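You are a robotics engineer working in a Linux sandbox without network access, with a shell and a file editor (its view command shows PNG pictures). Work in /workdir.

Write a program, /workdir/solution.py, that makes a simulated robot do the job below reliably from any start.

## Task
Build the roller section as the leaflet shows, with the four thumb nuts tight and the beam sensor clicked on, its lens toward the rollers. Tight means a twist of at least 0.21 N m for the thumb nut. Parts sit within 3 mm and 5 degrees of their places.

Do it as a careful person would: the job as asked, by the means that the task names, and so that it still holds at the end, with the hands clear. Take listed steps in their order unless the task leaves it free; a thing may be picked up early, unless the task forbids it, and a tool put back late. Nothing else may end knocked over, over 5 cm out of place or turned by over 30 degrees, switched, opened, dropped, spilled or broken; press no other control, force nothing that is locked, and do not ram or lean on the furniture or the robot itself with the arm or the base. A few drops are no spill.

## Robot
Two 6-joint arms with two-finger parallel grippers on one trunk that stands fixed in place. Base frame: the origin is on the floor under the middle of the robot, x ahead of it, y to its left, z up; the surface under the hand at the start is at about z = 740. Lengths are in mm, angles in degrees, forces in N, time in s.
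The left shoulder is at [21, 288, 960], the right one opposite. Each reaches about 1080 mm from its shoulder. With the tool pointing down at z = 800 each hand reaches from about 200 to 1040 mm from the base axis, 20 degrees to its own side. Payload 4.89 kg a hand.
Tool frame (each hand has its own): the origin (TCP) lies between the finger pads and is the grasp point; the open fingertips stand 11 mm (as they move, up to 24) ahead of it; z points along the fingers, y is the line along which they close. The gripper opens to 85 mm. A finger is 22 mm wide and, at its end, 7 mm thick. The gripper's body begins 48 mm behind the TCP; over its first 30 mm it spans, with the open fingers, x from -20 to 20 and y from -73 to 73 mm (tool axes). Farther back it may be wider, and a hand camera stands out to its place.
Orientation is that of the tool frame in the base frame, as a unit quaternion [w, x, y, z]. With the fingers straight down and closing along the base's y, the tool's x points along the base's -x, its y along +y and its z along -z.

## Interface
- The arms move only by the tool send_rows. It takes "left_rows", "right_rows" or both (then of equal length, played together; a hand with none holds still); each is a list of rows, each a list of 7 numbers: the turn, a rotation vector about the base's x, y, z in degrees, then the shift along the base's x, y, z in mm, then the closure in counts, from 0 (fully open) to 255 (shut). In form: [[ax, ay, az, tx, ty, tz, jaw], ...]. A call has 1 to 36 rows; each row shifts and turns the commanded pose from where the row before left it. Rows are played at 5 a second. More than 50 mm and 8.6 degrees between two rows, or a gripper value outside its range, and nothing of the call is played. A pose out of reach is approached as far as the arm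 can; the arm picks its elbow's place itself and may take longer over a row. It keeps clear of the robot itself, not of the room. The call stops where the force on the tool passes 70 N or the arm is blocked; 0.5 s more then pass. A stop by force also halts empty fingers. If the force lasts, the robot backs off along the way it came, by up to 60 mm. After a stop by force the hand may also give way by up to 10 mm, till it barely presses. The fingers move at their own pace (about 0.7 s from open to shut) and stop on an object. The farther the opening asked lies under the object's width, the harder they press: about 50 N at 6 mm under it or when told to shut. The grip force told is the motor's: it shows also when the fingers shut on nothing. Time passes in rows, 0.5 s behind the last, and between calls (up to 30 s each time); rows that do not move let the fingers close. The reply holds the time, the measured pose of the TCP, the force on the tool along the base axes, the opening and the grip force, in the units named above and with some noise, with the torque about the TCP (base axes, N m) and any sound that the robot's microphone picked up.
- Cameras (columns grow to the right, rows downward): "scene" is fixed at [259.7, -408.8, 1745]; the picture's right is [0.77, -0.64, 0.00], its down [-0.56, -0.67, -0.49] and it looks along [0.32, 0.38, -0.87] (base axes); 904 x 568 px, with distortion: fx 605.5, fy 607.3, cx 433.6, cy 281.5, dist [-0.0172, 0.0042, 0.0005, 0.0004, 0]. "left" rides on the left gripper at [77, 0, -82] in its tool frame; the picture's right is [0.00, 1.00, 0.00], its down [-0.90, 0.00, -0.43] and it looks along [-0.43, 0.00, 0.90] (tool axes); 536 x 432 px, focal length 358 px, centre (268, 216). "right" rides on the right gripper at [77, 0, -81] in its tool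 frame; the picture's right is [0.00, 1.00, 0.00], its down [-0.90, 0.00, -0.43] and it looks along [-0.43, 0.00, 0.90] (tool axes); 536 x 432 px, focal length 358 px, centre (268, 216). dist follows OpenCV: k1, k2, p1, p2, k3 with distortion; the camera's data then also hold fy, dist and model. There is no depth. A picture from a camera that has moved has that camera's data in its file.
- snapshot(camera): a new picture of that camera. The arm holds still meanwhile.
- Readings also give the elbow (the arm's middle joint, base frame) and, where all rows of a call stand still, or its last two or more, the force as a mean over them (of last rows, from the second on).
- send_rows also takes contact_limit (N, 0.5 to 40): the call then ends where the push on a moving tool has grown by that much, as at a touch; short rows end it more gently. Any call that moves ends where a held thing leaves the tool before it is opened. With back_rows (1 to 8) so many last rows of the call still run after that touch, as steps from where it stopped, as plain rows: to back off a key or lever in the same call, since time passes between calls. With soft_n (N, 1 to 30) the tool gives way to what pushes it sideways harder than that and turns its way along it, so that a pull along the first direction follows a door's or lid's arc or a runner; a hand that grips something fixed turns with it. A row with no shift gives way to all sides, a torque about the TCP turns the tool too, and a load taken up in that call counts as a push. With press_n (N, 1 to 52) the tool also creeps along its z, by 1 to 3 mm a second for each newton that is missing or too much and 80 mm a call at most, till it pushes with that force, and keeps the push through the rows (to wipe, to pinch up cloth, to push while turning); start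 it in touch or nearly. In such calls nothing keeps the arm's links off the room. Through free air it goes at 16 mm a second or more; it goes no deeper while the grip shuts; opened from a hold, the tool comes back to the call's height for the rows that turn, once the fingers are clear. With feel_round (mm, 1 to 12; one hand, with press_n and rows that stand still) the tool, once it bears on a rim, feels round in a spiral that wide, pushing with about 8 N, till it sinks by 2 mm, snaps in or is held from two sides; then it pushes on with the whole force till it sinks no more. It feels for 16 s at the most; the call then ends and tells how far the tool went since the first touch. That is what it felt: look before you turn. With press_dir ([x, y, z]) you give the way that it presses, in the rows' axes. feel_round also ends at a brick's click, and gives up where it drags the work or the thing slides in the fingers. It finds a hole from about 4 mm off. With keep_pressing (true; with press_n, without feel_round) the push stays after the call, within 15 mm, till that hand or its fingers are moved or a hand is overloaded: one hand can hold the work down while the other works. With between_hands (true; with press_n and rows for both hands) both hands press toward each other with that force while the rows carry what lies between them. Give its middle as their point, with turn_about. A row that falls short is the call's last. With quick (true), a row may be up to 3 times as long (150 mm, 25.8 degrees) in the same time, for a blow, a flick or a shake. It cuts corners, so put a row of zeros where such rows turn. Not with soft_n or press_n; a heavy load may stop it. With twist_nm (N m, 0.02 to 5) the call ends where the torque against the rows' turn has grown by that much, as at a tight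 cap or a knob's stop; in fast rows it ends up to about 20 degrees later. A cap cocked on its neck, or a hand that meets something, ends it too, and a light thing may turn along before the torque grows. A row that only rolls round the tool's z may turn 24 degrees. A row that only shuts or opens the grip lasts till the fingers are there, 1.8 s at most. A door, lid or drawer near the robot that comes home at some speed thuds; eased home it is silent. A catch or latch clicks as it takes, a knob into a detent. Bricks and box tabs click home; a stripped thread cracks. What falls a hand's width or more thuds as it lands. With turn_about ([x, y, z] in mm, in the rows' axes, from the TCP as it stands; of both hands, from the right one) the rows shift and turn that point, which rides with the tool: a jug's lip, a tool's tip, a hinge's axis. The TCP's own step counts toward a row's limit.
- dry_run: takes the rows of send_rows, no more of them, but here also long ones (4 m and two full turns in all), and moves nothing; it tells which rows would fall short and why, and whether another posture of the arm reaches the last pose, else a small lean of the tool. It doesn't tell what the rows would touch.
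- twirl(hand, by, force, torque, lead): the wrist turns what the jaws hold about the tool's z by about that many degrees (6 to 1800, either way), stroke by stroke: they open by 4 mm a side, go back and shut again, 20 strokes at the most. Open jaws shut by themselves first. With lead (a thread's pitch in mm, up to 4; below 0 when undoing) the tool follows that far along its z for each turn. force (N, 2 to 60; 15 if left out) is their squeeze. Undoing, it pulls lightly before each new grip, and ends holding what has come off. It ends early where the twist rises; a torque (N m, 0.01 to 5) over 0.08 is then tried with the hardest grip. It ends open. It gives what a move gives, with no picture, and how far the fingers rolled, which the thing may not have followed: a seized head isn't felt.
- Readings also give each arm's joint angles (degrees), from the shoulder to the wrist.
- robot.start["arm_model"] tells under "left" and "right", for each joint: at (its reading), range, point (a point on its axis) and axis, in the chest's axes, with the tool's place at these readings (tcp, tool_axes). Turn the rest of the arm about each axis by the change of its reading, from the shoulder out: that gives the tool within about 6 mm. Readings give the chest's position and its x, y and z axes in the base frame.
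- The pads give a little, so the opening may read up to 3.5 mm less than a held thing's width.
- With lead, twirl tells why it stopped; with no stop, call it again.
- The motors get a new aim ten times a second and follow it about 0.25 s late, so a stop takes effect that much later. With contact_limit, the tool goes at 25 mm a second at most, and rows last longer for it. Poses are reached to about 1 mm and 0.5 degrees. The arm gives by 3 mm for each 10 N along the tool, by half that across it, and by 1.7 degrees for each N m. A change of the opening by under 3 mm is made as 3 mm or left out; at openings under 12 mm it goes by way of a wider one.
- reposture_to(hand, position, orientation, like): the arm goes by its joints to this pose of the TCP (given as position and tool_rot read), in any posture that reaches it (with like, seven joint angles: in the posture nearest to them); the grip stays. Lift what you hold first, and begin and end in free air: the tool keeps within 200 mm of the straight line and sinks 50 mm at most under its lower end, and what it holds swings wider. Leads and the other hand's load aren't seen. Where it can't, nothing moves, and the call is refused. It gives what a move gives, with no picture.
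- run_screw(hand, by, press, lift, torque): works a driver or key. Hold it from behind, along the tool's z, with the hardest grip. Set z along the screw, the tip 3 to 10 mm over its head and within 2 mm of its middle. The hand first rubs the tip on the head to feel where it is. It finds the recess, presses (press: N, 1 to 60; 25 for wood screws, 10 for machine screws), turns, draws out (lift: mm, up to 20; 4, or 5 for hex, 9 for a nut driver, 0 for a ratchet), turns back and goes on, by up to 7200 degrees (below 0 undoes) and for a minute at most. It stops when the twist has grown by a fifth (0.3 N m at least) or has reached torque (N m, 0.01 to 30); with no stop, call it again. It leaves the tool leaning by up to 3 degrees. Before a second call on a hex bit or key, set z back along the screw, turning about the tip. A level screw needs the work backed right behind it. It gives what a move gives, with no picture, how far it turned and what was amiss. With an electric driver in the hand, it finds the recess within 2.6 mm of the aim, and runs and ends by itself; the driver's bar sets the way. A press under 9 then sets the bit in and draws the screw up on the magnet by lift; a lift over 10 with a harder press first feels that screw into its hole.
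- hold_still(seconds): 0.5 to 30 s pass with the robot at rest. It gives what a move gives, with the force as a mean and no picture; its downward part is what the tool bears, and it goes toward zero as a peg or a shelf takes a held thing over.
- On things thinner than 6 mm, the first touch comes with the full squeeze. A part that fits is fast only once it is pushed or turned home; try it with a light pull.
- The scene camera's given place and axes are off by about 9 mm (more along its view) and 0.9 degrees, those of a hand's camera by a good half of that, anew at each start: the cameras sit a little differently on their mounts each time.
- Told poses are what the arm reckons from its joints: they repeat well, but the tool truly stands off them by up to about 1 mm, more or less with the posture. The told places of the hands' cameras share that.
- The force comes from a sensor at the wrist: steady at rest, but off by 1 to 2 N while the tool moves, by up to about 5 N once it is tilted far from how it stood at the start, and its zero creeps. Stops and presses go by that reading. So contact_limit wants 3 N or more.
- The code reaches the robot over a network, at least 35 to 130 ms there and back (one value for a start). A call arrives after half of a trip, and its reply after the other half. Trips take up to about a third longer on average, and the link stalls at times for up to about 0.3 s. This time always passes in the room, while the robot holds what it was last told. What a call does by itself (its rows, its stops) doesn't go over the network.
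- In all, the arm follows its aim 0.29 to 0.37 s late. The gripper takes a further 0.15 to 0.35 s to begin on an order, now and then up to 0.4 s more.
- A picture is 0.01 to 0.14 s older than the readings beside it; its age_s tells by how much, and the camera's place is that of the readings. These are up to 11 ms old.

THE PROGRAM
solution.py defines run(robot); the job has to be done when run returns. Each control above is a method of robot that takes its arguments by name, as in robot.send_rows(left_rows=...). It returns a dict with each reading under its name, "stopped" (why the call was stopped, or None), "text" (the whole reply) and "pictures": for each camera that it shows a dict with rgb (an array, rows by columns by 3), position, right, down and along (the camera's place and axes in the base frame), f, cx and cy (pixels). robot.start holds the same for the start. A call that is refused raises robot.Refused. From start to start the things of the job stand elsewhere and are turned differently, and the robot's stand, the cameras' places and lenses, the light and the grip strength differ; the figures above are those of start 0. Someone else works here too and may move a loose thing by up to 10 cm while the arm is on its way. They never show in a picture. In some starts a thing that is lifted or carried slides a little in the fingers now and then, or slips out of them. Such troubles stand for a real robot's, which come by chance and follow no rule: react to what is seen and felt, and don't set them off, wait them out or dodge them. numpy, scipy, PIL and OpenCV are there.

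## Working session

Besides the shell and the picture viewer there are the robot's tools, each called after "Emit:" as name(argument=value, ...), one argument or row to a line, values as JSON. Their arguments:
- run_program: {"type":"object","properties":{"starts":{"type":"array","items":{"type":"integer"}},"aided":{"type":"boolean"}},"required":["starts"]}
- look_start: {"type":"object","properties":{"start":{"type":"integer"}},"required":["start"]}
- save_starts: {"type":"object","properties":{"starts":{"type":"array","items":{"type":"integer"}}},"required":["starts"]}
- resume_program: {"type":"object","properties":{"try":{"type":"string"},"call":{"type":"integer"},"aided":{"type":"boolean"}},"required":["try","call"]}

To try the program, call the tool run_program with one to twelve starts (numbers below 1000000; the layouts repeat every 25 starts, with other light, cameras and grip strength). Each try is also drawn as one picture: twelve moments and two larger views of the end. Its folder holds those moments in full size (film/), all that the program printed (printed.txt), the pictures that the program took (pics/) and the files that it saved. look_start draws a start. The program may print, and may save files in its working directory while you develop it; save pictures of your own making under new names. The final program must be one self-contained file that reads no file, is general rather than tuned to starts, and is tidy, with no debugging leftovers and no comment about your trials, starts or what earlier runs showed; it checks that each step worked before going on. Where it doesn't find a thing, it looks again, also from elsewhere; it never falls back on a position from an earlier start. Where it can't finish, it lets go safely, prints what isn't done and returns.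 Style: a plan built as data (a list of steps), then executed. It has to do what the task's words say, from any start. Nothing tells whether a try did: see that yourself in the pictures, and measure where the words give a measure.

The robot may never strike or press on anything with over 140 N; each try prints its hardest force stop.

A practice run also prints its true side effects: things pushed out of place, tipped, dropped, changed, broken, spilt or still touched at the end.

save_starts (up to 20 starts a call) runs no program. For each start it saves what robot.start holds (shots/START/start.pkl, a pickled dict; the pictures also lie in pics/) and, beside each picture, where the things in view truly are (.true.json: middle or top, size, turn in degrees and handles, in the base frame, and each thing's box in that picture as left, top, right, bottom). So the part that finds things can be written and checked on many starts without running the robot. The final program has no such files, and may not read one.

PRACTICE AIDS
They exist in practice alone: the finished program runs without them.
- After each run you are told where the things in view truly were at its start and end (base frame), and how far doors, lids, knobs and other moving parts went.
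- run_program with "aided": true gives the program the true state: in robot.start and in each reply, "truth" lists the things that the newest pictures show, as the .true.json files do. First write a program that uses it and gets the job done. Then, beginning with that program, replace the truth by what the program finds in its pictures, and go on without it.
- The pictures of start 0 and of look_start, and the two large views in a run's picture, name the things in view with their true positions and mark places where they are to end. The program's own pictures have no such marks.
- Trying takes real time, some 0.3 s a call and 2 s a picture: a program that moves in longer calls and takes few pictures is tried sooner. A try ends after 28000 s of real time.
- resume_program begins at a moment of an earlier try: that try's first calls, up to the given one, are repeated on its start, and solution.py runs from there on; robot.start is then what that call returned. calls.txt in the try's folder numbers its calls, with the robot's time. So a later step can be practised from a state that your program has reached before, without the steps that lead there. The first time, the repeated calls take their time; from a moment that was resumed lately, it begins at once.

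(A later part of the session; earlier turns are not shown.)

Emit:
run_program(
  starts=[1023,1020,1021,1012,1003],
)

```text
start 1023: the program ran to its end; ended at 1577 s after 749 calls; force stops 0; side effects: none; picture: runs/038_start1023/film.png
truly, at the start (base frame, mm): roller frame middle [762.0, 58.0, 787.0], turned -92.0 degrees; lane roller middle [707.0, 404.0, 757.0], turned -117.0 degrees; lane roller middle [967.0, 309.0, 752.0], turned -106.0 degrees; lane roller middle [959.0, 454.0, 755.0], turned -180.0 degrees; lane roller middle [545.0, 520.0, 752.0], turned 92.0 degrees; lane roller middle [772.0, -291.0, 764.0], turned -86.0 degrees; brake roller middle [828.0, -288.0, 764.0], turned -86.0 degrees; lane roller middle [884.0, -284.0, 764.0], turned -86.0 degrees; lane roller middle [716.0, -294.0, 764.0], turned -86.0 degrees; keeper bar middle [630.0, 255.0, 744.0], turned -90.0 degrees; guide rail middle [593.0, 377.0, 754.0], turned 88.0 degrees; keeper bar middle [619.0, -130.0, 744.0], turned -90.0 degrees; guide rail middle [568.0, -75.0, 754.0], turned -86.0 degrees; end stop middle [958.0, -161.0, 768.0], turned 6.0 degrees; thumb nut middle [540.0, 353.0, 748.0], turned 150.0 degrees; thumb nut middle [780.0, 593.0, 748.0], turned -32.0 degrees
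truly, at the end (base frame, mm): roller frame middle [762.0, 58.0, 787.0], turned -92.0 degrees; lane roller middle [767.0, 164.0, 776.0], turned 177.0 degrees; lane roller middle [757.0, -89.0, 776.0], turned -3.0 degrees; lane roller middle [769.0, 205.0, 776.0], turned 177.0 degrees; lane roller middle [766.0, 122.0, 776.0], turned -3.0 degrees; lane roller middle [764.0, 80.0, 776.0], turned -2.0 degrees; brake roller middle [760.0, -5.0, 776.0], turned -3.0 degrees; lane roller middle [758.0, -47.0, 776.0], turned -3.0 degrees; lane roller middle [761.0, 37.0, 776.0], turned -3.0 degrees; keeper bar middle [678.0, 63.0, 790.0], turned 87.0 degrees; guide rail middle [846.0, 55.0, 808.0], turned -92.0 degrees; keeper bar middle [846.0, 55.0, 790.0], turned -92.0 degrees; guide rail middle [678.0, 62.0, 808.0], turned -92.0 degrees; end stop middle [756.0, -116.0, 784.0], turned -92.0 degrees; thumb nut middle [683.0, 188.0, 830.0], turned 135.0 degrees; thumb nut middle [852.0, 181.0, 830.0], turned -93.0 degrees
lane roller in slot 8: the left hand was stopped on its way: stopped in row 15 (left hand): the held thing left the tool; the commanded pose is now the measured one
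far left thumb nut tight: 0.45 N m
far right thumb nut tight: 0.50 N m
near left thumb nut tight: 0.48 N m
near right thumb nut tight: 0.52 N m
beam sensor: the left hand was stopped on its way: stopped in row 8 (left hand): the held thing left the tool; the commanded pose is now the measured one
The roller section is built.

start 1020: the program ran to its end; ended at 2856 s after 1248 calls; force stops 0; side effects: none; picture: runs/038_start1020/film.png
truly, at the start (base frame, mm): roller frame middle [873.0, 78.0, 787.0], turned -93.0 degrees; lane roller middle [830.0, 414.0, 764.0], turned -88.0 degrees; lane roller middle [886.0, 415.0, 764.0], turned -88.0 degrees; lane roller middle [1032.0, 460.0, 752.0], turned -117.0 degrees; lane roller middle [774.0, 412.0, 764.0], turned -88.0 degrees; lane roller middle [840.0, -233.0, 757.0], turned 147.0 degrees; brake roller middle [1073.0, -160.0, 752.0], turned -90.0 degrees; lane roller middle [994.0, -232.0, 752.0], turned -93.0 degrees; lane roller middle [731.0, -411.0, 752.0], turned -23.0 degrees; keeper bar middle [729.0, 292.0, 744.0], turned -89.0 degrees; guide rail middle [654.0, 253.0, 754.0], turned 79.0 degrees; keeper bar middle [724.0, -76.0, 744.0], turned -88.0 degrees; guide rail middle [675.0, -156.0, 754.0], turned -90.0 degrees; end stop middle [1054.0, 106.0, 768.0], turned 165.0 degrees; thumb nut middle [650.0, 467.0, 748.0], turned 92.0 degrees; thumb nut middle [705.0, 601.0, 748.0], turned 5.0 degrees
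truly, at the end (base frame, mm): roller frame middle [873.0, 78.0, 787.0], turned -93.0 degrees; lane roller middle [878.0, 184.0, 776.0], turned 177.0 degrees; lane roller middle [881.0, 225.0, 776.0], turned 177.0 degrees; lane roller middle [869.0, -27.0, 776.0], turned 177.0 degrees; lane roller middle [876.0, 141.0, 776.0], turned 177.0 degrees; lane roller middle [875.0, 100.0, 776.0], turned 177.0 degrees; brake roller middle [871.0, 15.0, 776.0], turned 177.0 degrees; lane roller middle [866.0, -68.0, 776.0], turned 177.0 degrees; lane roller middle [873.0, 58.0, 776.0], turned -3.0 degrees; keeper bar middle [789.0, 82.0, 790.0], turned -93.0 degrees; guide rail middle [788.0, 83.0, 808.0], turned 87.0 degrees; keeper bar middle [957.0, 75.0, 790.0], turned -93.0 degrees; guide rail middle [958.0, 74.0, 808.0], turned -93.0 degrees; end stop middle [864.0, -96.0, 784.0], turned 87.0 degrees; thumb nut middle [964.0, 200.0, 830.0], turned 44.0 degrees; thumb nut middle [795.0, 208.0, 830.0], turned -53.0 degrees
lane roller in slot 7: the left hand was stopped on its way: stopped in row 7 (left hand): the held thing left the tool; the commanded pose is now the measured one
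far guide rail: the guide rail does not go into its place
far guide rail: the guide rail is not between the fingers
far left thumb nut tight: 0.53 N m
far right thumb nut tight: 0.46 N m
near left thumb nut tight: 0.54 N m
near right thumb nut tight: 0.49 N m
The roller section is built.

start 1021: the program ran to its end; ended at 1387 s after 668 calls; force stops 0; side effects: none; picture: runs/038_start1021/film.png
truly, at the start (base frame, mm): roller frame middle [821.0, -7.0, 787.0], turned -88.0 degrees; lane roller middle [797.0, 295.0, 764.0], turned -90.0 degrees; lane roller middle [979.0, 338.0, 755.0], turned 178.0 degrees; lane roller middle [1033.0, 242.0, 752.0], turned -172.0 degrees; lane roller middle [597.0, 299.0, 752.0], turned -117.0 degrees; lane roller middle [733.0, -329.0, 764.0], turned -91.0 degrees; brake roller middle [1007.0, -350.0, 752.0], turned -69.0 degrees; lane roller middle [845.0, -332.0, 764.0], turned -91.0 degrees; lane roller middle [702.0, -485.0, 752.0], turned 165.0 degrees; keeper bar middle [673.0, 108.0, 744.0], turned -89.0 degrees; guide rail middle [616.0, 20.0, 754.0], turned 85.0 degrees; keeper bar middle [613.0, -389.0, 744.0], turned 85.0 degrees; guide rail middle [565.0, -231.0, 754.0], turned -90.0 degrees; end stop middle [1001.0, -118.0, 768.0], turned 2.0 degrees; thumb nut middle [641.0, 456.0, 748.0], turned 50.0 degrees; thumb nut middle [857.0, 449.0, 748.0], turned 139.0 degrees
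truly, at the end (base frame, mm): roller frame middle [821.0, -7.0, 787.0], turned -88.0 degrees; lane roller middle [816.0, 140.0, 776.0], turned -178.0 degrees; lane roller middle [824.0, -112.0, 776.0], turned -178.0 degrees; lane roller middle [825.0, -154.0, 776.0], turned -178.0 degrees; lane roller middle [818.0, 98.0, 776.0], turned -178.0 degrees; lane roller middle [820.0, 14.0, 776.0], turned 2.0 degrees; brake roller middle [823.0, -70.0, 776.0], turned 2.0 degrees; lane roller middle [819.0, 56.0, 776.0], turned 2.0 degrees; lane roller middle [822.0, -28.0, 776.0], turned -178.0 degrees; keeper bar middle [906.0, -4.0, 790.0], turned 92.0 degrees; guide rail middle [905.0, -5.0, 808.0], turned 92.0 degrees; keeper bar middle [736.0, -9.0, 790.0], turned -88.0 degrees; guide rail middle [737.0, -10.0, 808.0], turned -88.0 degrees; end stop middle [824.0, -181.0, 784.0], turned -88.0 degrees; thumb nut middle [732.0, 116.0, 830.0], turned 6.0 degrees; thumb nut middle [901.0, 122.0, 830.0], turned 96.0 degrees
far left thumb nut tight: 0.46 N m
far right thumb nut tight: 0.54 N m
near left thumb nut tight: 0.46 N m
near right thumb nut tight: 0.47 N m
The roller section is built.

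start 1012: the program ran to its end; ended at 1203 s after 615 calls; force stops 0; side effects: none; picture: runs/038_start1012/film.png
truly, at the start (base frame, mm): roller frame middle [725.0, 25.0, 787.0], turned -90.0 degrees; lane roller middle [593.0, 293.0, 759.0], turned 15.0 degrees; lane roller middle [753.0, 345.0, 764.0], turned -90.0 degrees; lane roller middle [890.0, 401.0, 755.0], turned 4.0 degrees; lane roller middle [895.0, 147.0, 752.0], turned 87.0 degrees; lane roller middle [697.0, -295.0, 764.0], turned -90.0 degrees; brake roller middle [691.0, -432.0, 752.0], turned 14.0 degrees; lane roller middle [867.0, -370.0, 752.0], turned -81.0 degrees; lane roller middle [611.0, -185.0, 752.0], turned -88.0 degrees; keeper bar middle [531.0, 219.0, 744.0], turned -96.0 degrees; guide rail middle [467.0, 176.0, 754.0], turned 93.0 degrees; keeper bar middle [569.0, -132.0, 744.0], turned -88.0 degrees; guide rail middle [521.0, -141.0, 754.0], turned -86.0 degrees; end stop middle [881.0, -54.0, 768.0], turned 3.0 degrees; thumb nut middle [622.0, 542.0, 748.0], turned -106.0 degrees; thumb nut middle [488.0, 410.0, 748.0], turned -172.0 degrees
truly, at the end (base frame, mm): roller frame middle [725.0, 25.0, 787.0], turned -90.0 degrees; lane roller middle [725.0, 130.0, 776.0], turned 0.0 degrees; lane roller middle [725.0, 88.0, 776.0], turned 180.0 degrees; lane roller middle [726.0, 46.0, 776.0], turned 0.0 degrees; lane roller middle [725.0, 172.0, 776.0], turned -180.0 degrees; lane roller middle [726.0, 4.0, 776.0], turned 0.0 degrees; brake roller middle [725.0, -38.0, 776.0], turned 0.0 degrees; lane roller middle [725.0, -80.0, 776.0], turned 0.0 degrees; lane roller middle [726.0, -122.0, 776.0], turned 180.0 degrees; keeper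 bar middle [641.0, 24.0, 790.0], turned -90.0 degrees; guide rail middle [810.0, 25.0, 808.0], turned 90.0 degrees; keeper bar middle [810.0, 26.0, 790.0], turned -90.0 degrees; guide rail middle [641.0, 25.0, 808.0], turned -90.0 degrees; end stop middle [726.0, -149.0, 784.0], turned -90.0 degrees; thumb nut middle [640.0, 151.0, 830.0], turned -130.0 degrees; thumb nut middle [809.0, 151.0, 830.0], turned 138.0 degrees
far left thumb nut tight: 0.47 N m
far right thumb nut tight: 0.46 N m
near left thumb nut tight: 0.46 N m
near right thumb nut tight: 0.49 N m
The roller section is built.

start 1003: the program ran to its end; ended at 1289 s after 659 calls; force stops 0; side effects: none; picture: runs/038_start1003/film.png
truly, at the start (base frame, mm): roller frame middle [763.0, 58.0, 787.0], turned -88.0 degrees; lane roller middle [740.0, 368.0, 764.0], turned -83.0 degrees; lane roller middle [795.0, 375.0, 764.0], turned -83.0 degrees; lane roller middle [960.0, 385.0, 752.0], turned 67.0 degrees; lane roller middle [755.0, 539.0, 752.0], turned -20.0 degrees; lane roller middle [753.0, -321.0, 757.0], turned -11.0 degrees; brake roller middle [977.0, -145.0, 752.0], turned 80.0 degrees; lane roller middle [895.0, -278.0, 764.0], turned -88.0 degrees; lane roller middle [547.0, -141.0, 752.0], turned -90.0 degrees; keeper bar middle [616.0, 298.0, 744.0], turned -93.0 degrees; guide rail middle [570.0, 255.0, 754.0], turned -90.0 degrees; keeper bar middle [631.0, -105.0, 744.0], turned -90.0 degrees; guide rail middle [527.0, -15.0, 754.0], turned -91.0 degrees; end stop middle [931.0, 117.0, 768.0], turned -173.0 degrees; thumb nut middle [525.0, 403.0, 748.0], turned 117.0 degrees; thumb nut middle [604.0, 563.0, 748.0], turned -165.0 degrees
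truly, at the end (base frame, mm): roller frame middle [763.0, 58.0, 787.0], turned -88.0 degrees; lane roller middle [758.0, 205.0, 776.0], turned 2.0 degrees; lane roller middle [759.0, 164.0, 776.0], turned 2.0 degrees; lane roller middle [763.0, 79.0, 776.0], turned 2.0 degrees; lane roller middle [761.0, 122.0, 776.0], turned 2.0 degrees; lane roller middle [764.0, 38.0, 776.0], turned 2.0 degrees; brake roller middle [764.0, -5.0, 776.0], turned 2.0 degrees; lane roller middle [767.0, -47.0, 776.0], turned 2.0 degrees; lane roller middle [768.0, -88.0, 776.0], turned -178.0 degrees; keeper bar middle [848.0, 62.0, 790.0], turned -88.0 degrees; guide rail middle [846.0, 61.0, 808.0], turned -88.0 degrees; keeper bar middle [678.0, 56.0, 790.0], turned -88.0 degrees; guide rail middle [678.0, 55.0, 808.0], turned -88.0 degrees; end stop middle [768.0, -116.0, 784.0], turned -88.0 degrees; thumb nut middle [843.0, 187.0, 830.0], turned 96.0 degrees; thumb nut middle [674.0, 181.0, 830.0], turned 137.0 degrees
far left thumb nut tight: 0.50 N m
far right thumb nut tight: 0.48 N m
near left thumb nut tight: 0.49 N m
near right thumb nut tight: 0.46 N m
The roller section is built.
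```

```bash
cd /workdir/dev; md5sum ../solution.py; cat endpics.py; python3 endpics.py 038 0 5; ls ../runs/038_start1020; ls ../runs/038_start1020/film
```

```text
d7b41f0e7870ac627a43252fbcfb212b  ../solution.py
import sys,glob,os,cv2,numpy as np
rows=[]
for run in sorted(glob.glob('/workdir/runs/%s*'%sys.argv[1]))[int(sys.argv[2]):int(sys.argv[3])]:
    F=sorted(glob.glob(run+'/pics/*.png'),key=lambda f:int(os.path.basename(f).split('_')[0]))[-11:]
    ims=[cv2.imread(F[i]) for i in (0,4,9)]
    ims=[((im/255.)**.75*255).astype(np.uint8) for im in ims]
    cv2.putText(ims[0],run.split('_')[-1],(5,22),0,.8,(0,255,255),2)
    rows.append(np.hstack([im[:360] for im in ims]))
cv2.imwrite('/workdir/view/a.png',np.vstack(rows))
calls.txt
film
film.png
pics
printed.txt
solution.py
00_0s.png
01_49s.png
02_128s.png
03_212s.png
04_361s.png
05_604s.png
06_988s.png
07_1230s.png
08_1569s.png
09_1930s.png
10_2374s.png
11_2856s.png
```

View /workdir/view/a.png

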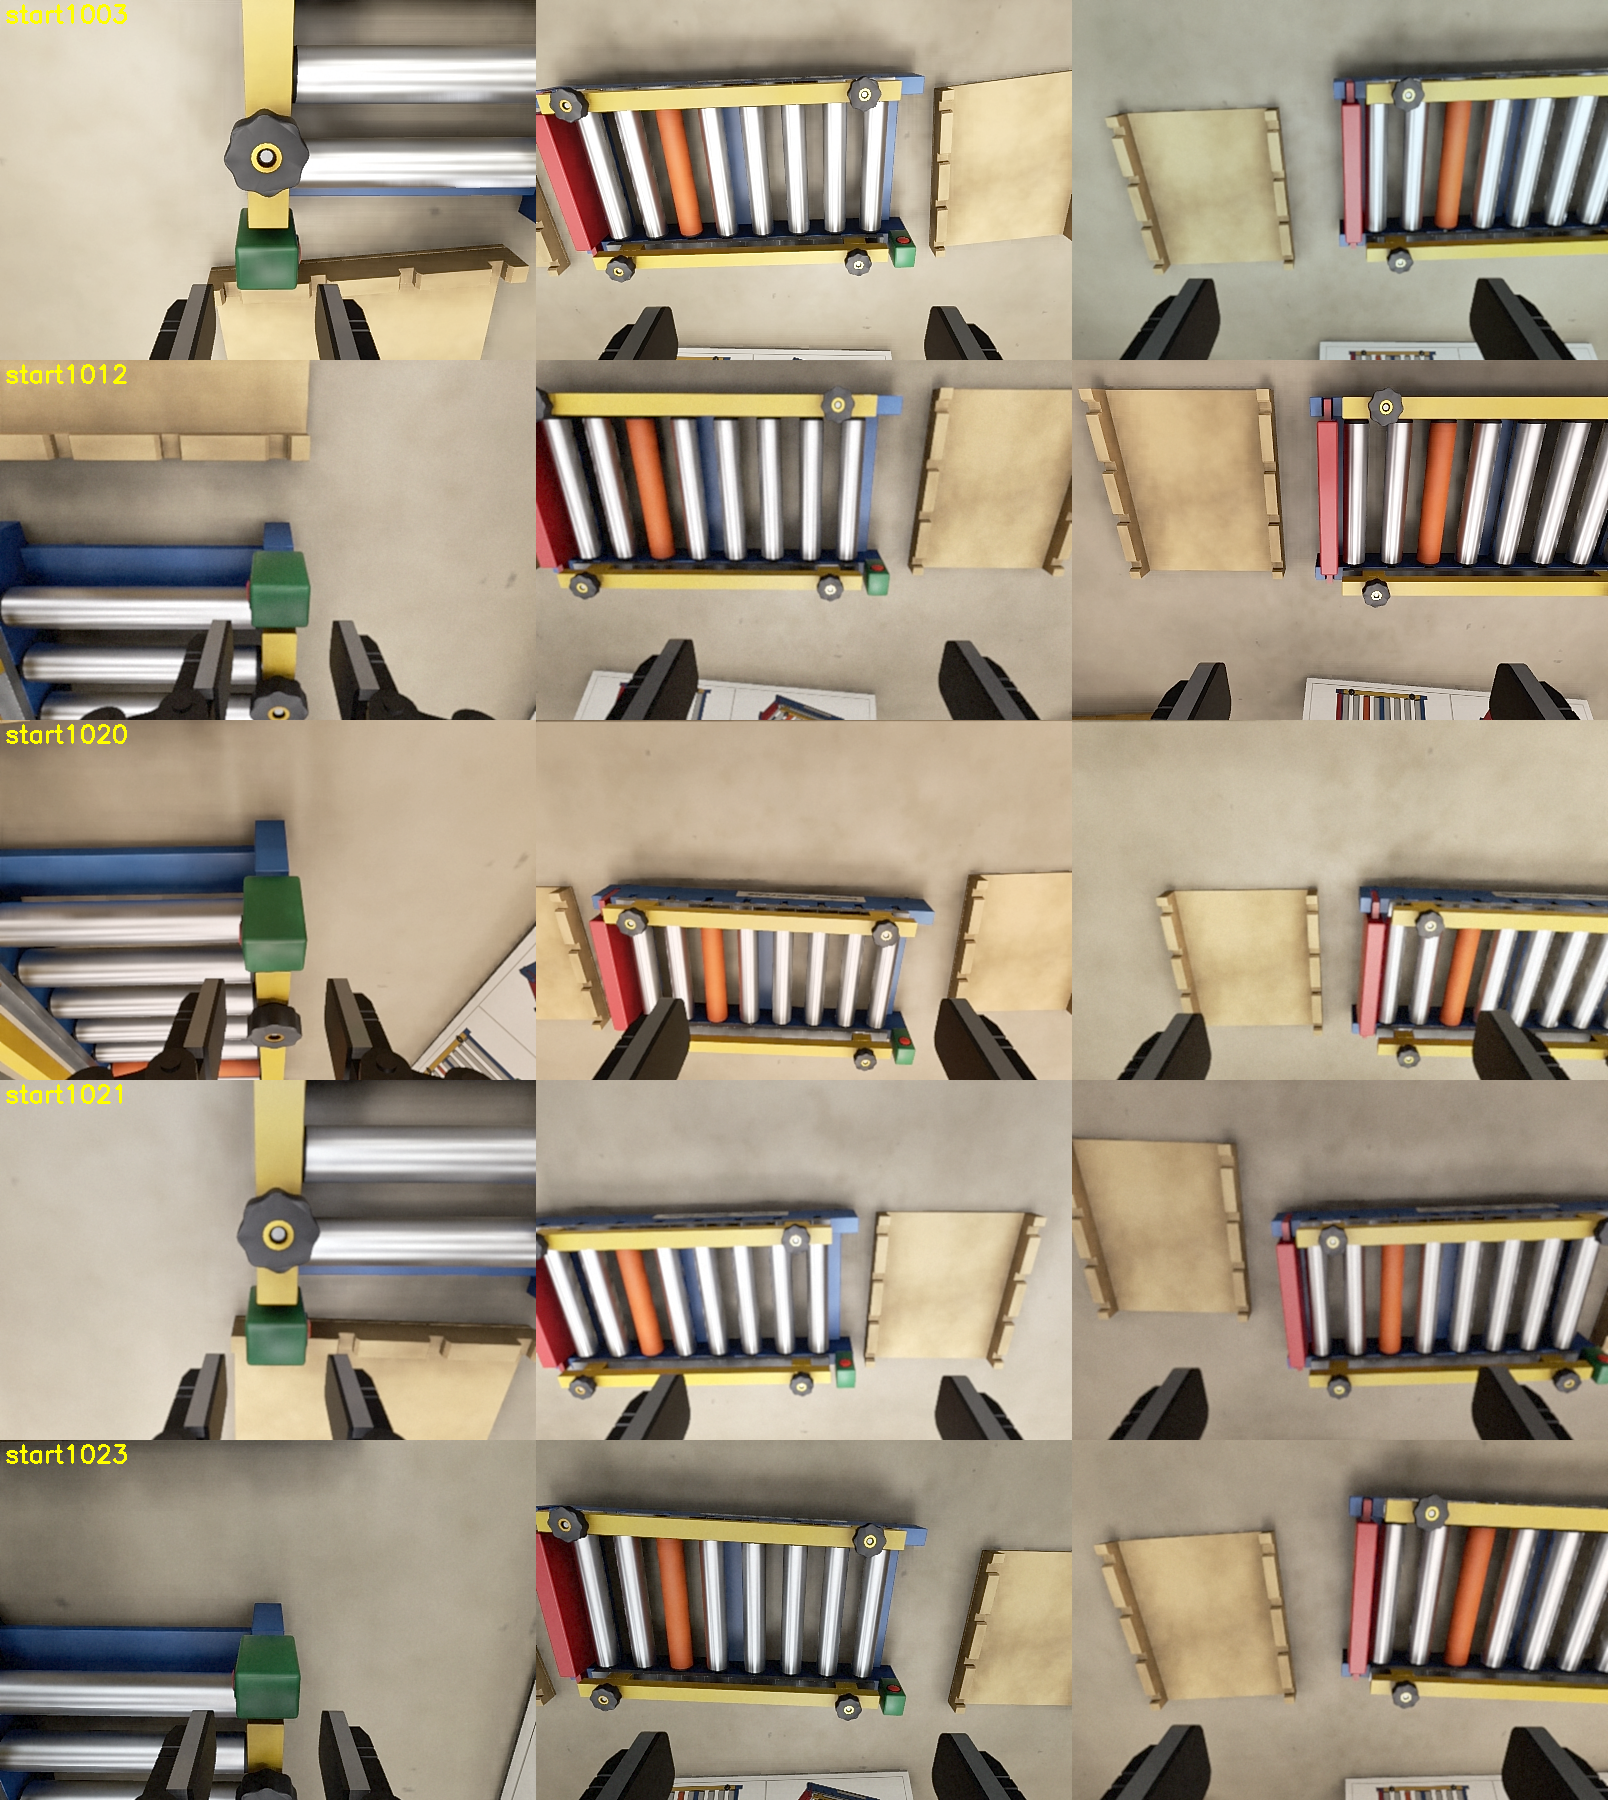

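```bash
cd /workdir/runs; for r in 038_*; do echo $r $(stat -c '%y' $r/solution.py $r/printed.txt $r/film.png | cut -c12-19) $(ls -tr --time-style=full-iso -l $r/pics | sed -n '2p;$p' | awk '{print substr($7,1,8)}'); done; for r in 035_*; do echo $r $(stat -c '%y' $r/printed.txt | cut -c12-19); done; head -3 038_start1020/calls.txt; for r in 038_*; do echo $r $(grep -c -i "thud" $r/calls.txt) $(grep -c -i "snap[s ]" $r/calls.txt); done; grep -n -i "left the tool\|heard\|stopped" 038_start1020/calls.txt | cut -c1-200 | head -30
```

```text
038_start1003 21:19:43 21:59:07 00:00:00 00:00:00 00:00:00
038_start1012 21:19:34 21:54:22 00:00:00 00:00:00 00:00:00
038_start1020 21:19:43 22:44:51 00:00:00 00:00:00 00:00:00
038_start1021 21:19:42 22:00:48 00:00:00 00:00:00 00:00:00
038_start1023 21:20:16 22:03:26 00:00:00 00:00:00 00:00:00
035_start20 19:10:10
035_start21 18:50:37
035_start22 18:51:59
035_start23 18:51:07
035_start24 18:48:29
1 2.8 s send_rows
2 5.6 s send_rows
3 5.7 s snapshot
038_start1003 0 108
038_start1012 0 103
038_start1020 0 212
038_start1021 0 118
038_start1023 0 145
```

View /workdir/runs/038_start1020/film.png

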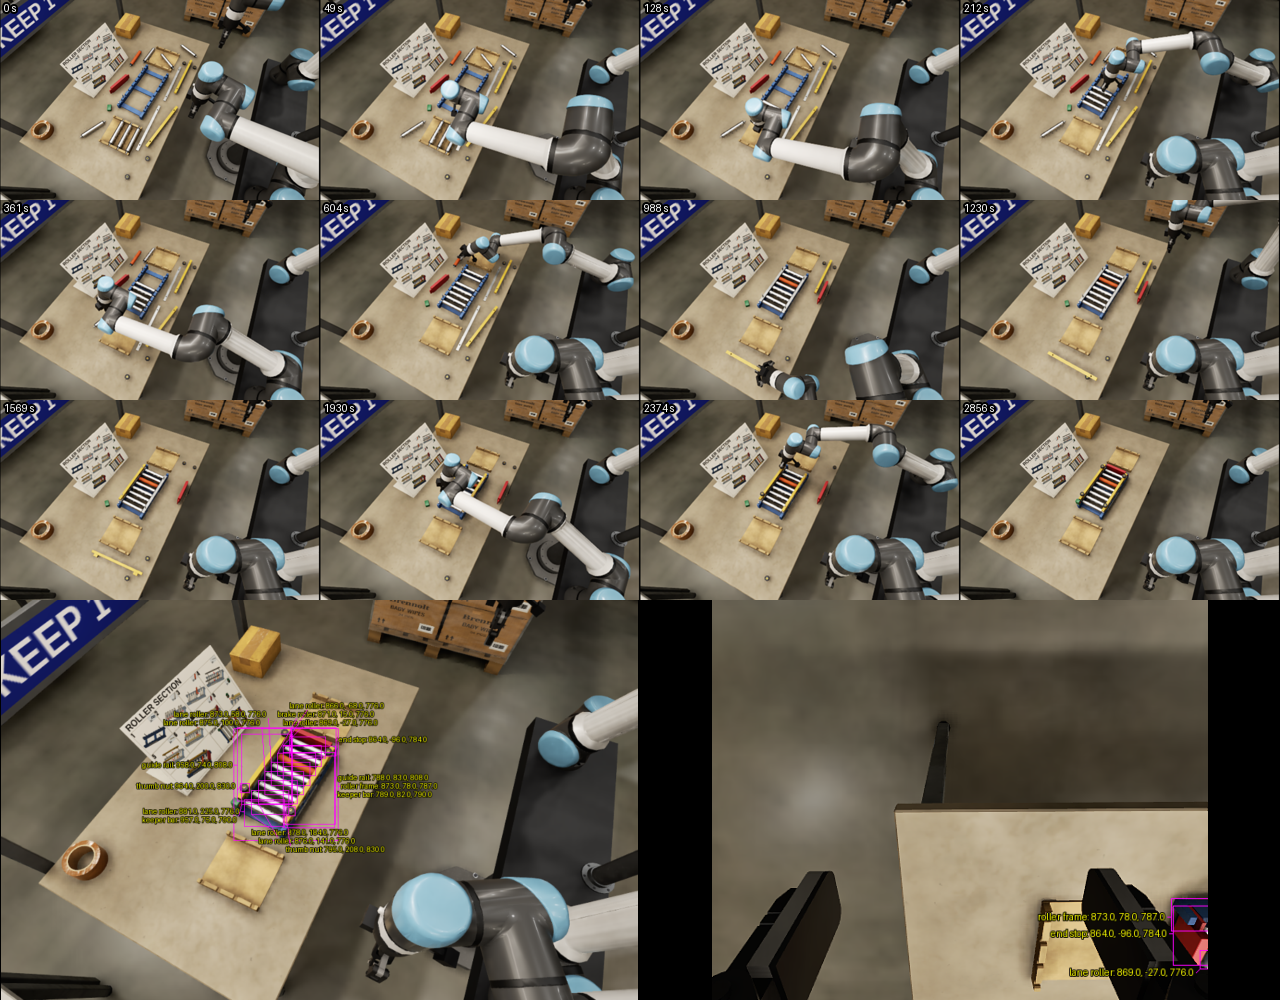

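Emit:
run_program(
  starts=[1000,1005,1009,1014,1017],
)

```text
start 1000: the program ran to its end; ended at 1364 s after 708 calls; force stops 0; side effects: none; picture: runs/039_start1000/film.png
truly, at the start (base frame, mm): roller frame middle [794.0, 9.0, 787.0], turned -87.0 degrees; lane roller middle [789.0, 322.0, 764.0], turned -95.0 degrees; lane roller middle [845.0, 317.0, 764.0], turned -95.0 degrees; lane roller middle [945.0, 363.0, 755.0], turned 53.0 degrees; lane roller middle [557.0, 217.0, 752.0], turned 92.0 degrees; lane roller middle [772.0, -299.0, 764.0], turned -89.0 degrees; brake roller middle [892.0, -289.0, 757.0], turned 3.0 degrees; lane roller middle [745.0, -436.0, 752.0], turned 5.0 degrees; lane roller middle [716.0, -300.0, 764.0], turned -89.0 degrees; keeper bar middle [648.0, 180.0, 744.0], turned -84.0 degrees; guide rail middle [510.0, 299.0, 754.0], turned -90.0 degrees; keeper bar middle [629.0, -179.0, 744.0], turned 96.0 degrees; guide rail middle [574.0, -138.0, 754.0], turned -92.0 degrees; end stop middle [967.0, -123.0, 768.0], turned -11.0 degrees; thumb nut middle [570.0, 439.0, 748.0], turned -86.0 degrees; thumb nut middle [756.0, 513.0, 748.0], turned 22.0 degrees
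truly, at the end (base frame, mm): roller frame middle [794.0, 9.0, 787.0], turned -87.0 degrees; lane roller middle [788.0, 114.0, 776.0], turned -177.0 degrees; lane roller middle [787.0, 156.0, 776.0], turned -177.0 degrees; lane roller middle [791.0, 72.0, 776.0], turned 3.0 degrees; lane roller middle [801.0, -137.0, 776.0], turned 3.0 degrees; lane roller middle [793.0, 30.0, 776.0], turned -177.0 degrees; brake roller middle [797.0, -54.0, 776.0], turned 3.0 degrees; lane roller middle [799.0, -96.0, 776.0], turned 3.0 degrees; lane roller middle [796.0, -12.0, 776.0], turned 3.0 degrees; keeper bar middle [878.0, 13.0, 790.0], turned -87.0 degrees; guide rail middle [878.0, 13.0, 808.0], turned 93.0 degrees; keeper bar middle [709.0, 6.0, 790.0], turned 93.0 degrees; guide rail middle [709.0, 4.0, 808.0], turned -87.0 degrees; end stop middle [801.0, -165.0, 784.0], turned -87.0 degrees; thumb nut middle [704.0, 131.0, 830.0], turned -132.0 degrees; thumb nut middle [872.0, 139.0, 830.0], turned 5.0 degrees
near keeper bar: the fingers do not get round the keeper bar
far left thumb nut tight: 0.49 N m
far right thumb nut tight: 0.47 N m
near left thumb nut tight: 0.50 N m
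near right thumb nut tight: 0.53 N m
The roller section is built.

start 1005: the program ran to its end; ended at 1484 s after 702 calls; force stops 0; side effects: none; picture: runs/039_start1005/film.png
truly, at the start (base frame, mm): roller frame middle [788.0, 68.0, 787.0], turned -88.0 degrees; lane roller middle [859.0, 407.0, 764.0], turned -96.0 degrees; lane roller middle [915.0, 401.0, 764.0], turned -96.0 degrees; lane roller middle [1040.0, 462.0, 755.0], turned 8.0 degrees; lane roller middle [581.0, 390.0, 752.0], turned 92.0 degrees; lane roller middle [764.0, -281.0, 764.0], turned -93.0 degrees; brake roller middle [630.0, -367.0, 752.0], turned -99.0 degrees; lane roller middle [876.0, -287.0, 764.0], turned -93.0 degrees; lane roller middle [575.0, -88.0, 752.0], turned -92.0 degrees; keeper bar middle [631.0, 238.0, 744.0], turned -91.0 degrees; guide rail middle [556.0, 289.0, 754.0], turned -90.0 degrees; keeper bar middle [627.0, -102.0, 744.0], turned -86.0 degrees; guide rail middle [555.0, -74.0, 754.0], turned -92.0 degrees; end stop middle [937.0, -222.0, 768.0], turned 4.0 degrees; thumb nut middle [619.0, 542.0, 748.0], turned 141.0 degrees; thumb nut middle [741.0, 554.0, 748.0], turned 78.0 degrees
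truly, at the end (base frame, mm): roller frame middle [788.0, 68.0, 787.0], turned -88.0 degrees; lane roller middle [783.0, 215.0, 776.0], turned -178.0 degrees; lane roller middle [785.0, 173.0, 776.0], turned -178.0 degrees; lane roller middle [789.0, 47.0, 776.0], turned 2.0 degrees; lane roller middle [792.0, -37.0, 776.0], turned 2.0 degrees; lane roller middle [785.0, 131.0, 776.0], turned -178.0 degrees; brake roller middle [789.0, 5.0, 776.0], turned -178.0 degrees; lane roller middle [787.0, 89.0, 776.0], turned -178.0 degrees; lane roller middle [792.0, -79.0, 776.0], turned -178.0 degrees; keeper bar middle [872.0, 71.0, 790.0], turned -88.0 degrees; guide rail middle [872.0, 70.0, 808.0], turned 92.0 degrees; keeper bar middle [703.0, 65.0, 790.0], turned -88.0 degrees; guide rail middle [704.0, 66.0, 808.0], turned 92.0 degrees; end stop middle [793.0, -106.0, 784.0], turned -88.0 degrees; thumb nut middle [699.0, 191.0, 830.0], turned 92.0 degrees; thumb nut middle [868.0, 197.0, 830.0], turned 47.0 degrees
far guide rail: the guide rail is not between the fingers
far left thumb nut tight: 0.45 N m
far right thumb nut tight: 0.53 N m
near left thumb nut tight: 0.51 N m
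near right thumb nut tight: 0.50 N m
The roller section is built.

start 1009: the program ran to its end; ended at 1408 s after 692 calls; force stops 0; side effects: none; picture: runs/039_start1009/film.png
truly, at the start (base frame, mm): roller frame middle [765.0, 34.0, 787.0], turned -91.0 degrees; lane roller middle [960.0, 343.0, 752.0], turned -68.0 degrees; lane roller middle [803.0, 345.0, 764.0], turned -90.0 degrees; lane roller middle [708.0, 350.0, 757.0], turned 119.0 degrees; lane roller middle [762.0, 481.0, 752.0], turned -167.0 degrees; lane roller middle [747.0, -295.0, 764.0], turned -90.0 degrees; brake roller middle [803.0, -295.0, 764.0], turned -90.0 degrees; lane roller middle [859.0, -295.0, 764.0], turned -90.0 degrees; lane roller middle [691.0, -295.0, 764.0], turned -90.0 degrees; keeper bar middle [630.0, 230.0, 744.0], turned -90.0 degrees; guide rail middle [547.0, 198.0, 754.0], turned -86.0 degrees; keeper bar middle [620.0, -145.0, 744.0], turned -92.0 degrees; guide rail middle [549.0, -160.0, 754.0], turned -84.0 degrees; end stop middle [961.0, -207.0, 768.0], turned -17.0 degrees; thumb nut middle [596.0, 491.0, 748.0], turned 148.0 degrees; thumb nut middle [542.0, 439.0, 748.0], turned 31.0 degrees
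truly, at the end (base frame, mm): roller frame middle [765.0, 34.0, 787.0], turned -91.0 degrees; lane roller middle [766.0, 55.0, 776.0], turned -1.0 degrees; lane roller middle [769.0, 181.0, 776.0], turned 179.0 degrees; lane roller middle [768.0, 138.0, 776.0], turned 179.0 degrees; lane roller middle [767.0, 97.0, 776.0], turned 179.0 degrees; lane roller middle [765.0, 13.0, 776.0], turned -1.0 degrees; brake roller middle [764.0, -29.0, 776.0], turned -1.0 degrees; lane roller middle [764.0, -71.0, 776.0], turned -1.0 degrees; lane roller middle [763.0, -113.0, 776.0], turned -1.0 degrees; keeper bar middle [849.0, 32.0, 790.0], turned -91.0 degrees; guide rail middle [850.0, 32.0, 808.0], turned -91.0 degrees; keeper bar middle [681.0, 35.0, 790.0], turned -91.0 degrees; guide rail middle [680.0, 35.0, 808.0], turned -91.0 degrees; end stop middle [762.0, -140.0, 784.0], turned -91.0 degrees; thumb nut middle [683.0, 161.0, 830.0], turned 84.0 degrees; thumb nut middle [852.0, 158.0, 830.0], turned 3.0 degrees
near guide rail: the fingers do not get round the guide rail
far left thumb nut tight: 0.47 N m
far right thumb nut tight: 0.46 N m
near left thumb nut tight: 0.54 N m
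near right thumb nut tight: 0.54 N m
The roller section is built.

start 1014: the program ran to its end; ended at 1310 s after 632 calls; force stops 0; side effects: none; picture: runs/039_start1014/film.png
truly, at the start (base frame, mm): roller frame middle [780.0, 22.0, 787.0], turned -94.0 degrees; lane roller middle [733.0, 344.0, 764.0], turned -89.0 degrees; lane roller middle [789.0, 345.0, 764.0], turned -89.0 degrees; lane roller middle [845.0, 346.0, 764.0], turned -89.0 degrees; lane roller middle [927.0, 398.0, 752.0], turned 109.0 degrees; lane roller middle [738.0, -289.0, 764.0], turned -88.0 degrees; brake roller middle [794.0, -287.0, 764.0], turned -88.0 degrees; lane roller middle [709.0, -427.0, 752.0], turned -3.0 degrees; lane roller middle [587.0, -165.0, 752.0], turned -89.0 degrees; keeper bar middle [607.0, 240.0, 744.0], turned -89.0 degrees; guide rail middle [570.0, 205.0, 754.0], turned -90.0 degrees; keeper bar middle [624.0, -159.0, 744.0], turned -86.0 degrees; guide rail middle [564.0, -155.0, 754.0], turned -89.0 degrees; end stop middle [941.0, -199.0, 768.0], turned -12.0 degrees; thumb nut middle [523.0, 279.0, 748.0], turned 33.0 degrees; thumb nut middle [672.0, 519.0, 748.0], turned -117.0 degrees
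truly, at the end (base frame, mm): roller frame middle [780.0, 22.0, 787.0], turned -94.0 degrees; lane roller middle [787.0, 127.0, 776.0], turned 176.0 degrees; lane roller middle [792.0, 168.0, 776.0], turned 176.0 degrees; lane roller middle [784.0, 85.0, 776.0], turned 176.0 degrees; lane roller middle [782.0, 44.0, 776.0], turned 176.0 degrees; lane roller middle [779.0, 2.0, 776.0], turned -4.0 degrees; brake roller middle [775.0, -41.0, 776.0], turned -4.0 degrees; lane roller middle [772.0, -83.0, 776.0], turned -4.0 degrees; lane roller middle [769.0, -124.0, 776.0], turned 176.0 degrees; keeper bar middle [696.0, 28.0, 790.0], turned 86.0 degrees; guide rail middle [864.0, 16.0, 808.0], turned -94.0 degrees; keeper bar middle [864.0, 17.0, 790.0], turned -94.0 degrees; guide rail middle [695.0, 28.0, 808.0], turned 86.0 degrees; end stop middle [767.0, -151.0, 784.0], turned -94.0 degrees; thumb nut middle [873.0, 142.0, 830.0], turned -4.0 degrees; thumb nut middle [704.0, 154.0, 830.0], turned 171.0 degrees
far left thumb nut tight: 0.47 N m
far right thumb nut tight: 0.46 N m
near left thumb nut tight: 0.54 N m
near right thumb nut tight: 0.47 N m
The roller section is built.

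start 1017: the program ran to its end; ended at 1446 s after 698 calls; force stops 0; side effects: none; picture: runs/039_start1017/film.png
truly, at the start (base frame, mm): roller frame middle [774.0, 41.0, 787.0], turned -90.0 degrees; lane roller middle [632.0, 268.0, 760.0], turned 103.0 degrees; lane roller middle [821.0, 382.0, 764.0], turned -89.0 degrees; lane roller middle [911.0, 406.0, 755.0], turned -114.0 degrees; lane roller middle [709.0, 379.0, 764.0], turned -89.0 degrees; lane roller middle [580.0, -224.0, 752.0], turned 98.0 degrees; brake roller middle [899.0, -288.0, 764.0], turned -92.0 degrees; lane roller middle [1046.0, -285.0, 752.0], turned 40.0 degrees; lane roller middle [521.0, -446.0, 752.0], turned -89.0 degrees; keeper bar middle [631.0, 227.0, 744.0], turned -92.0 degrees; guide rail middle [541.0, 192.0, 754.0], turned -85.0 degrees; keeper bar middle [633.0, -142.0, 744.0], turned -87.0 degrees; guide rail middle [550.0, -144.0, 754.0], turned -88.0 degrees; end stop middle [976.0, -77.0, 768.0], turned 5.0 degrees; thumb nut middle [540.0, 443.0, 748.0], turned 5.0 degrees; thumb nut middle [592.0, 430.0, 748.0], turned -158.0 degrees
truly, at the end (base frame, mm): roller frame middle [774.0, 41.0, 787.0], turned -89.0 degrees; lane roller middle [773.0, 188.0, 776.0], turned -180.0 degrees; lane roller middle [773.0, 146.0, 776.0], turned -180.0 degrees; lane roller middle [774.0, 62.0, 776.0], turned -180.0 degrees; lane roller middle [774.0, 104.0, 776.0], turned 0.0 degrees; lane roller middle [775.0, -106.0, 776.0], turned -179.0 degrees; brake roller middle [775.0, -22.0, 776.0], turned -180.0 degrees; lane roller middle [775.0, -65.0, 776.0], turned 0.0 degrees; lane roller middle [775.0, 20.0, 776.0], turned -179.0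 degrees; keeper bar middle [859.0, 41.0, 790.0], turned -89.0 degrees; guide rail middle [858.0, 41.0, 808.0], turned -90.0 degrees; keeper bar middle [690.0, 40.0, 790.0], turned -90.0 degrees; guide rail middle [690.0, 39.0, 808.0], turned 90.0 degrees; end stop middle [776.0, -133.0, 784.0], turned -90.0 degrees; thumb nut middle [689.0, 166.0, 830.0], turned -45.0 degrees; thumb nut middle [858.0, 167.0, 830.0], turned -179.0 degrees
far left thumb nut tight: 0.47 N m
far right thumb nut: the fingers do not get round the thumb nut
far right thumb nut tight: 0.47 N m
near left thumb nut tight: 0.47 N m
near right thumb nut tight: 0.55 N m
The roller section is built.
```

```bash
cd /workdir/dev; md5sum ../solution.py final_B.py; python3 endpics.py 039 0 5
```

```text
d7b41f0e7870ac627a43252fbcfb212b  ../solution.py
d7b41f0e7870ac627a43252fbcfb212b  final_B.py
```

View /workdir/view/a.png

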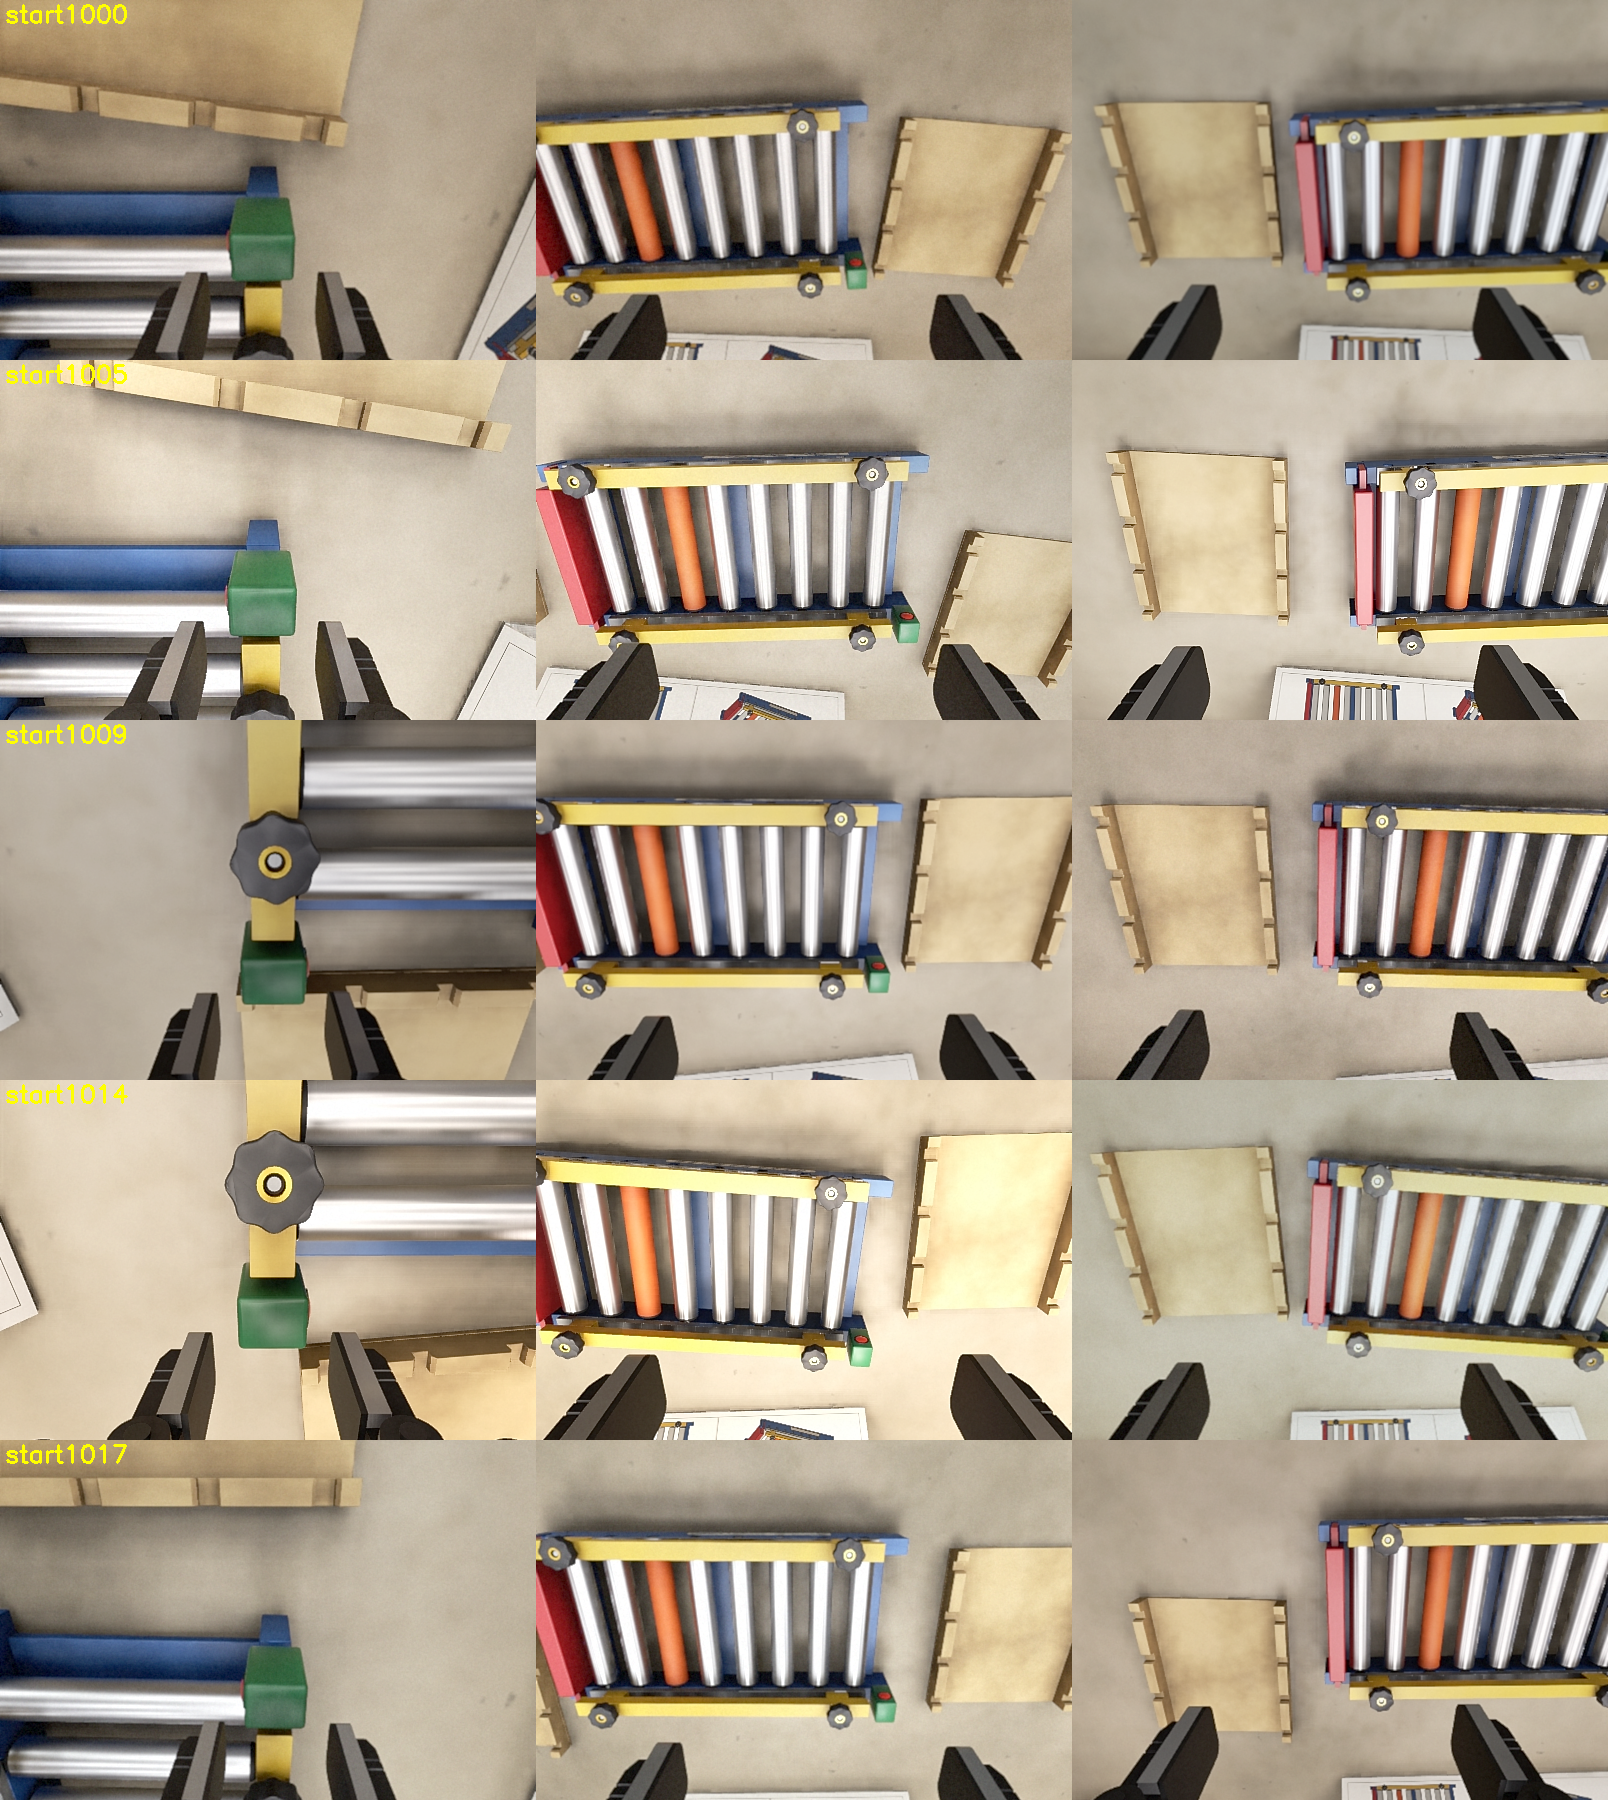

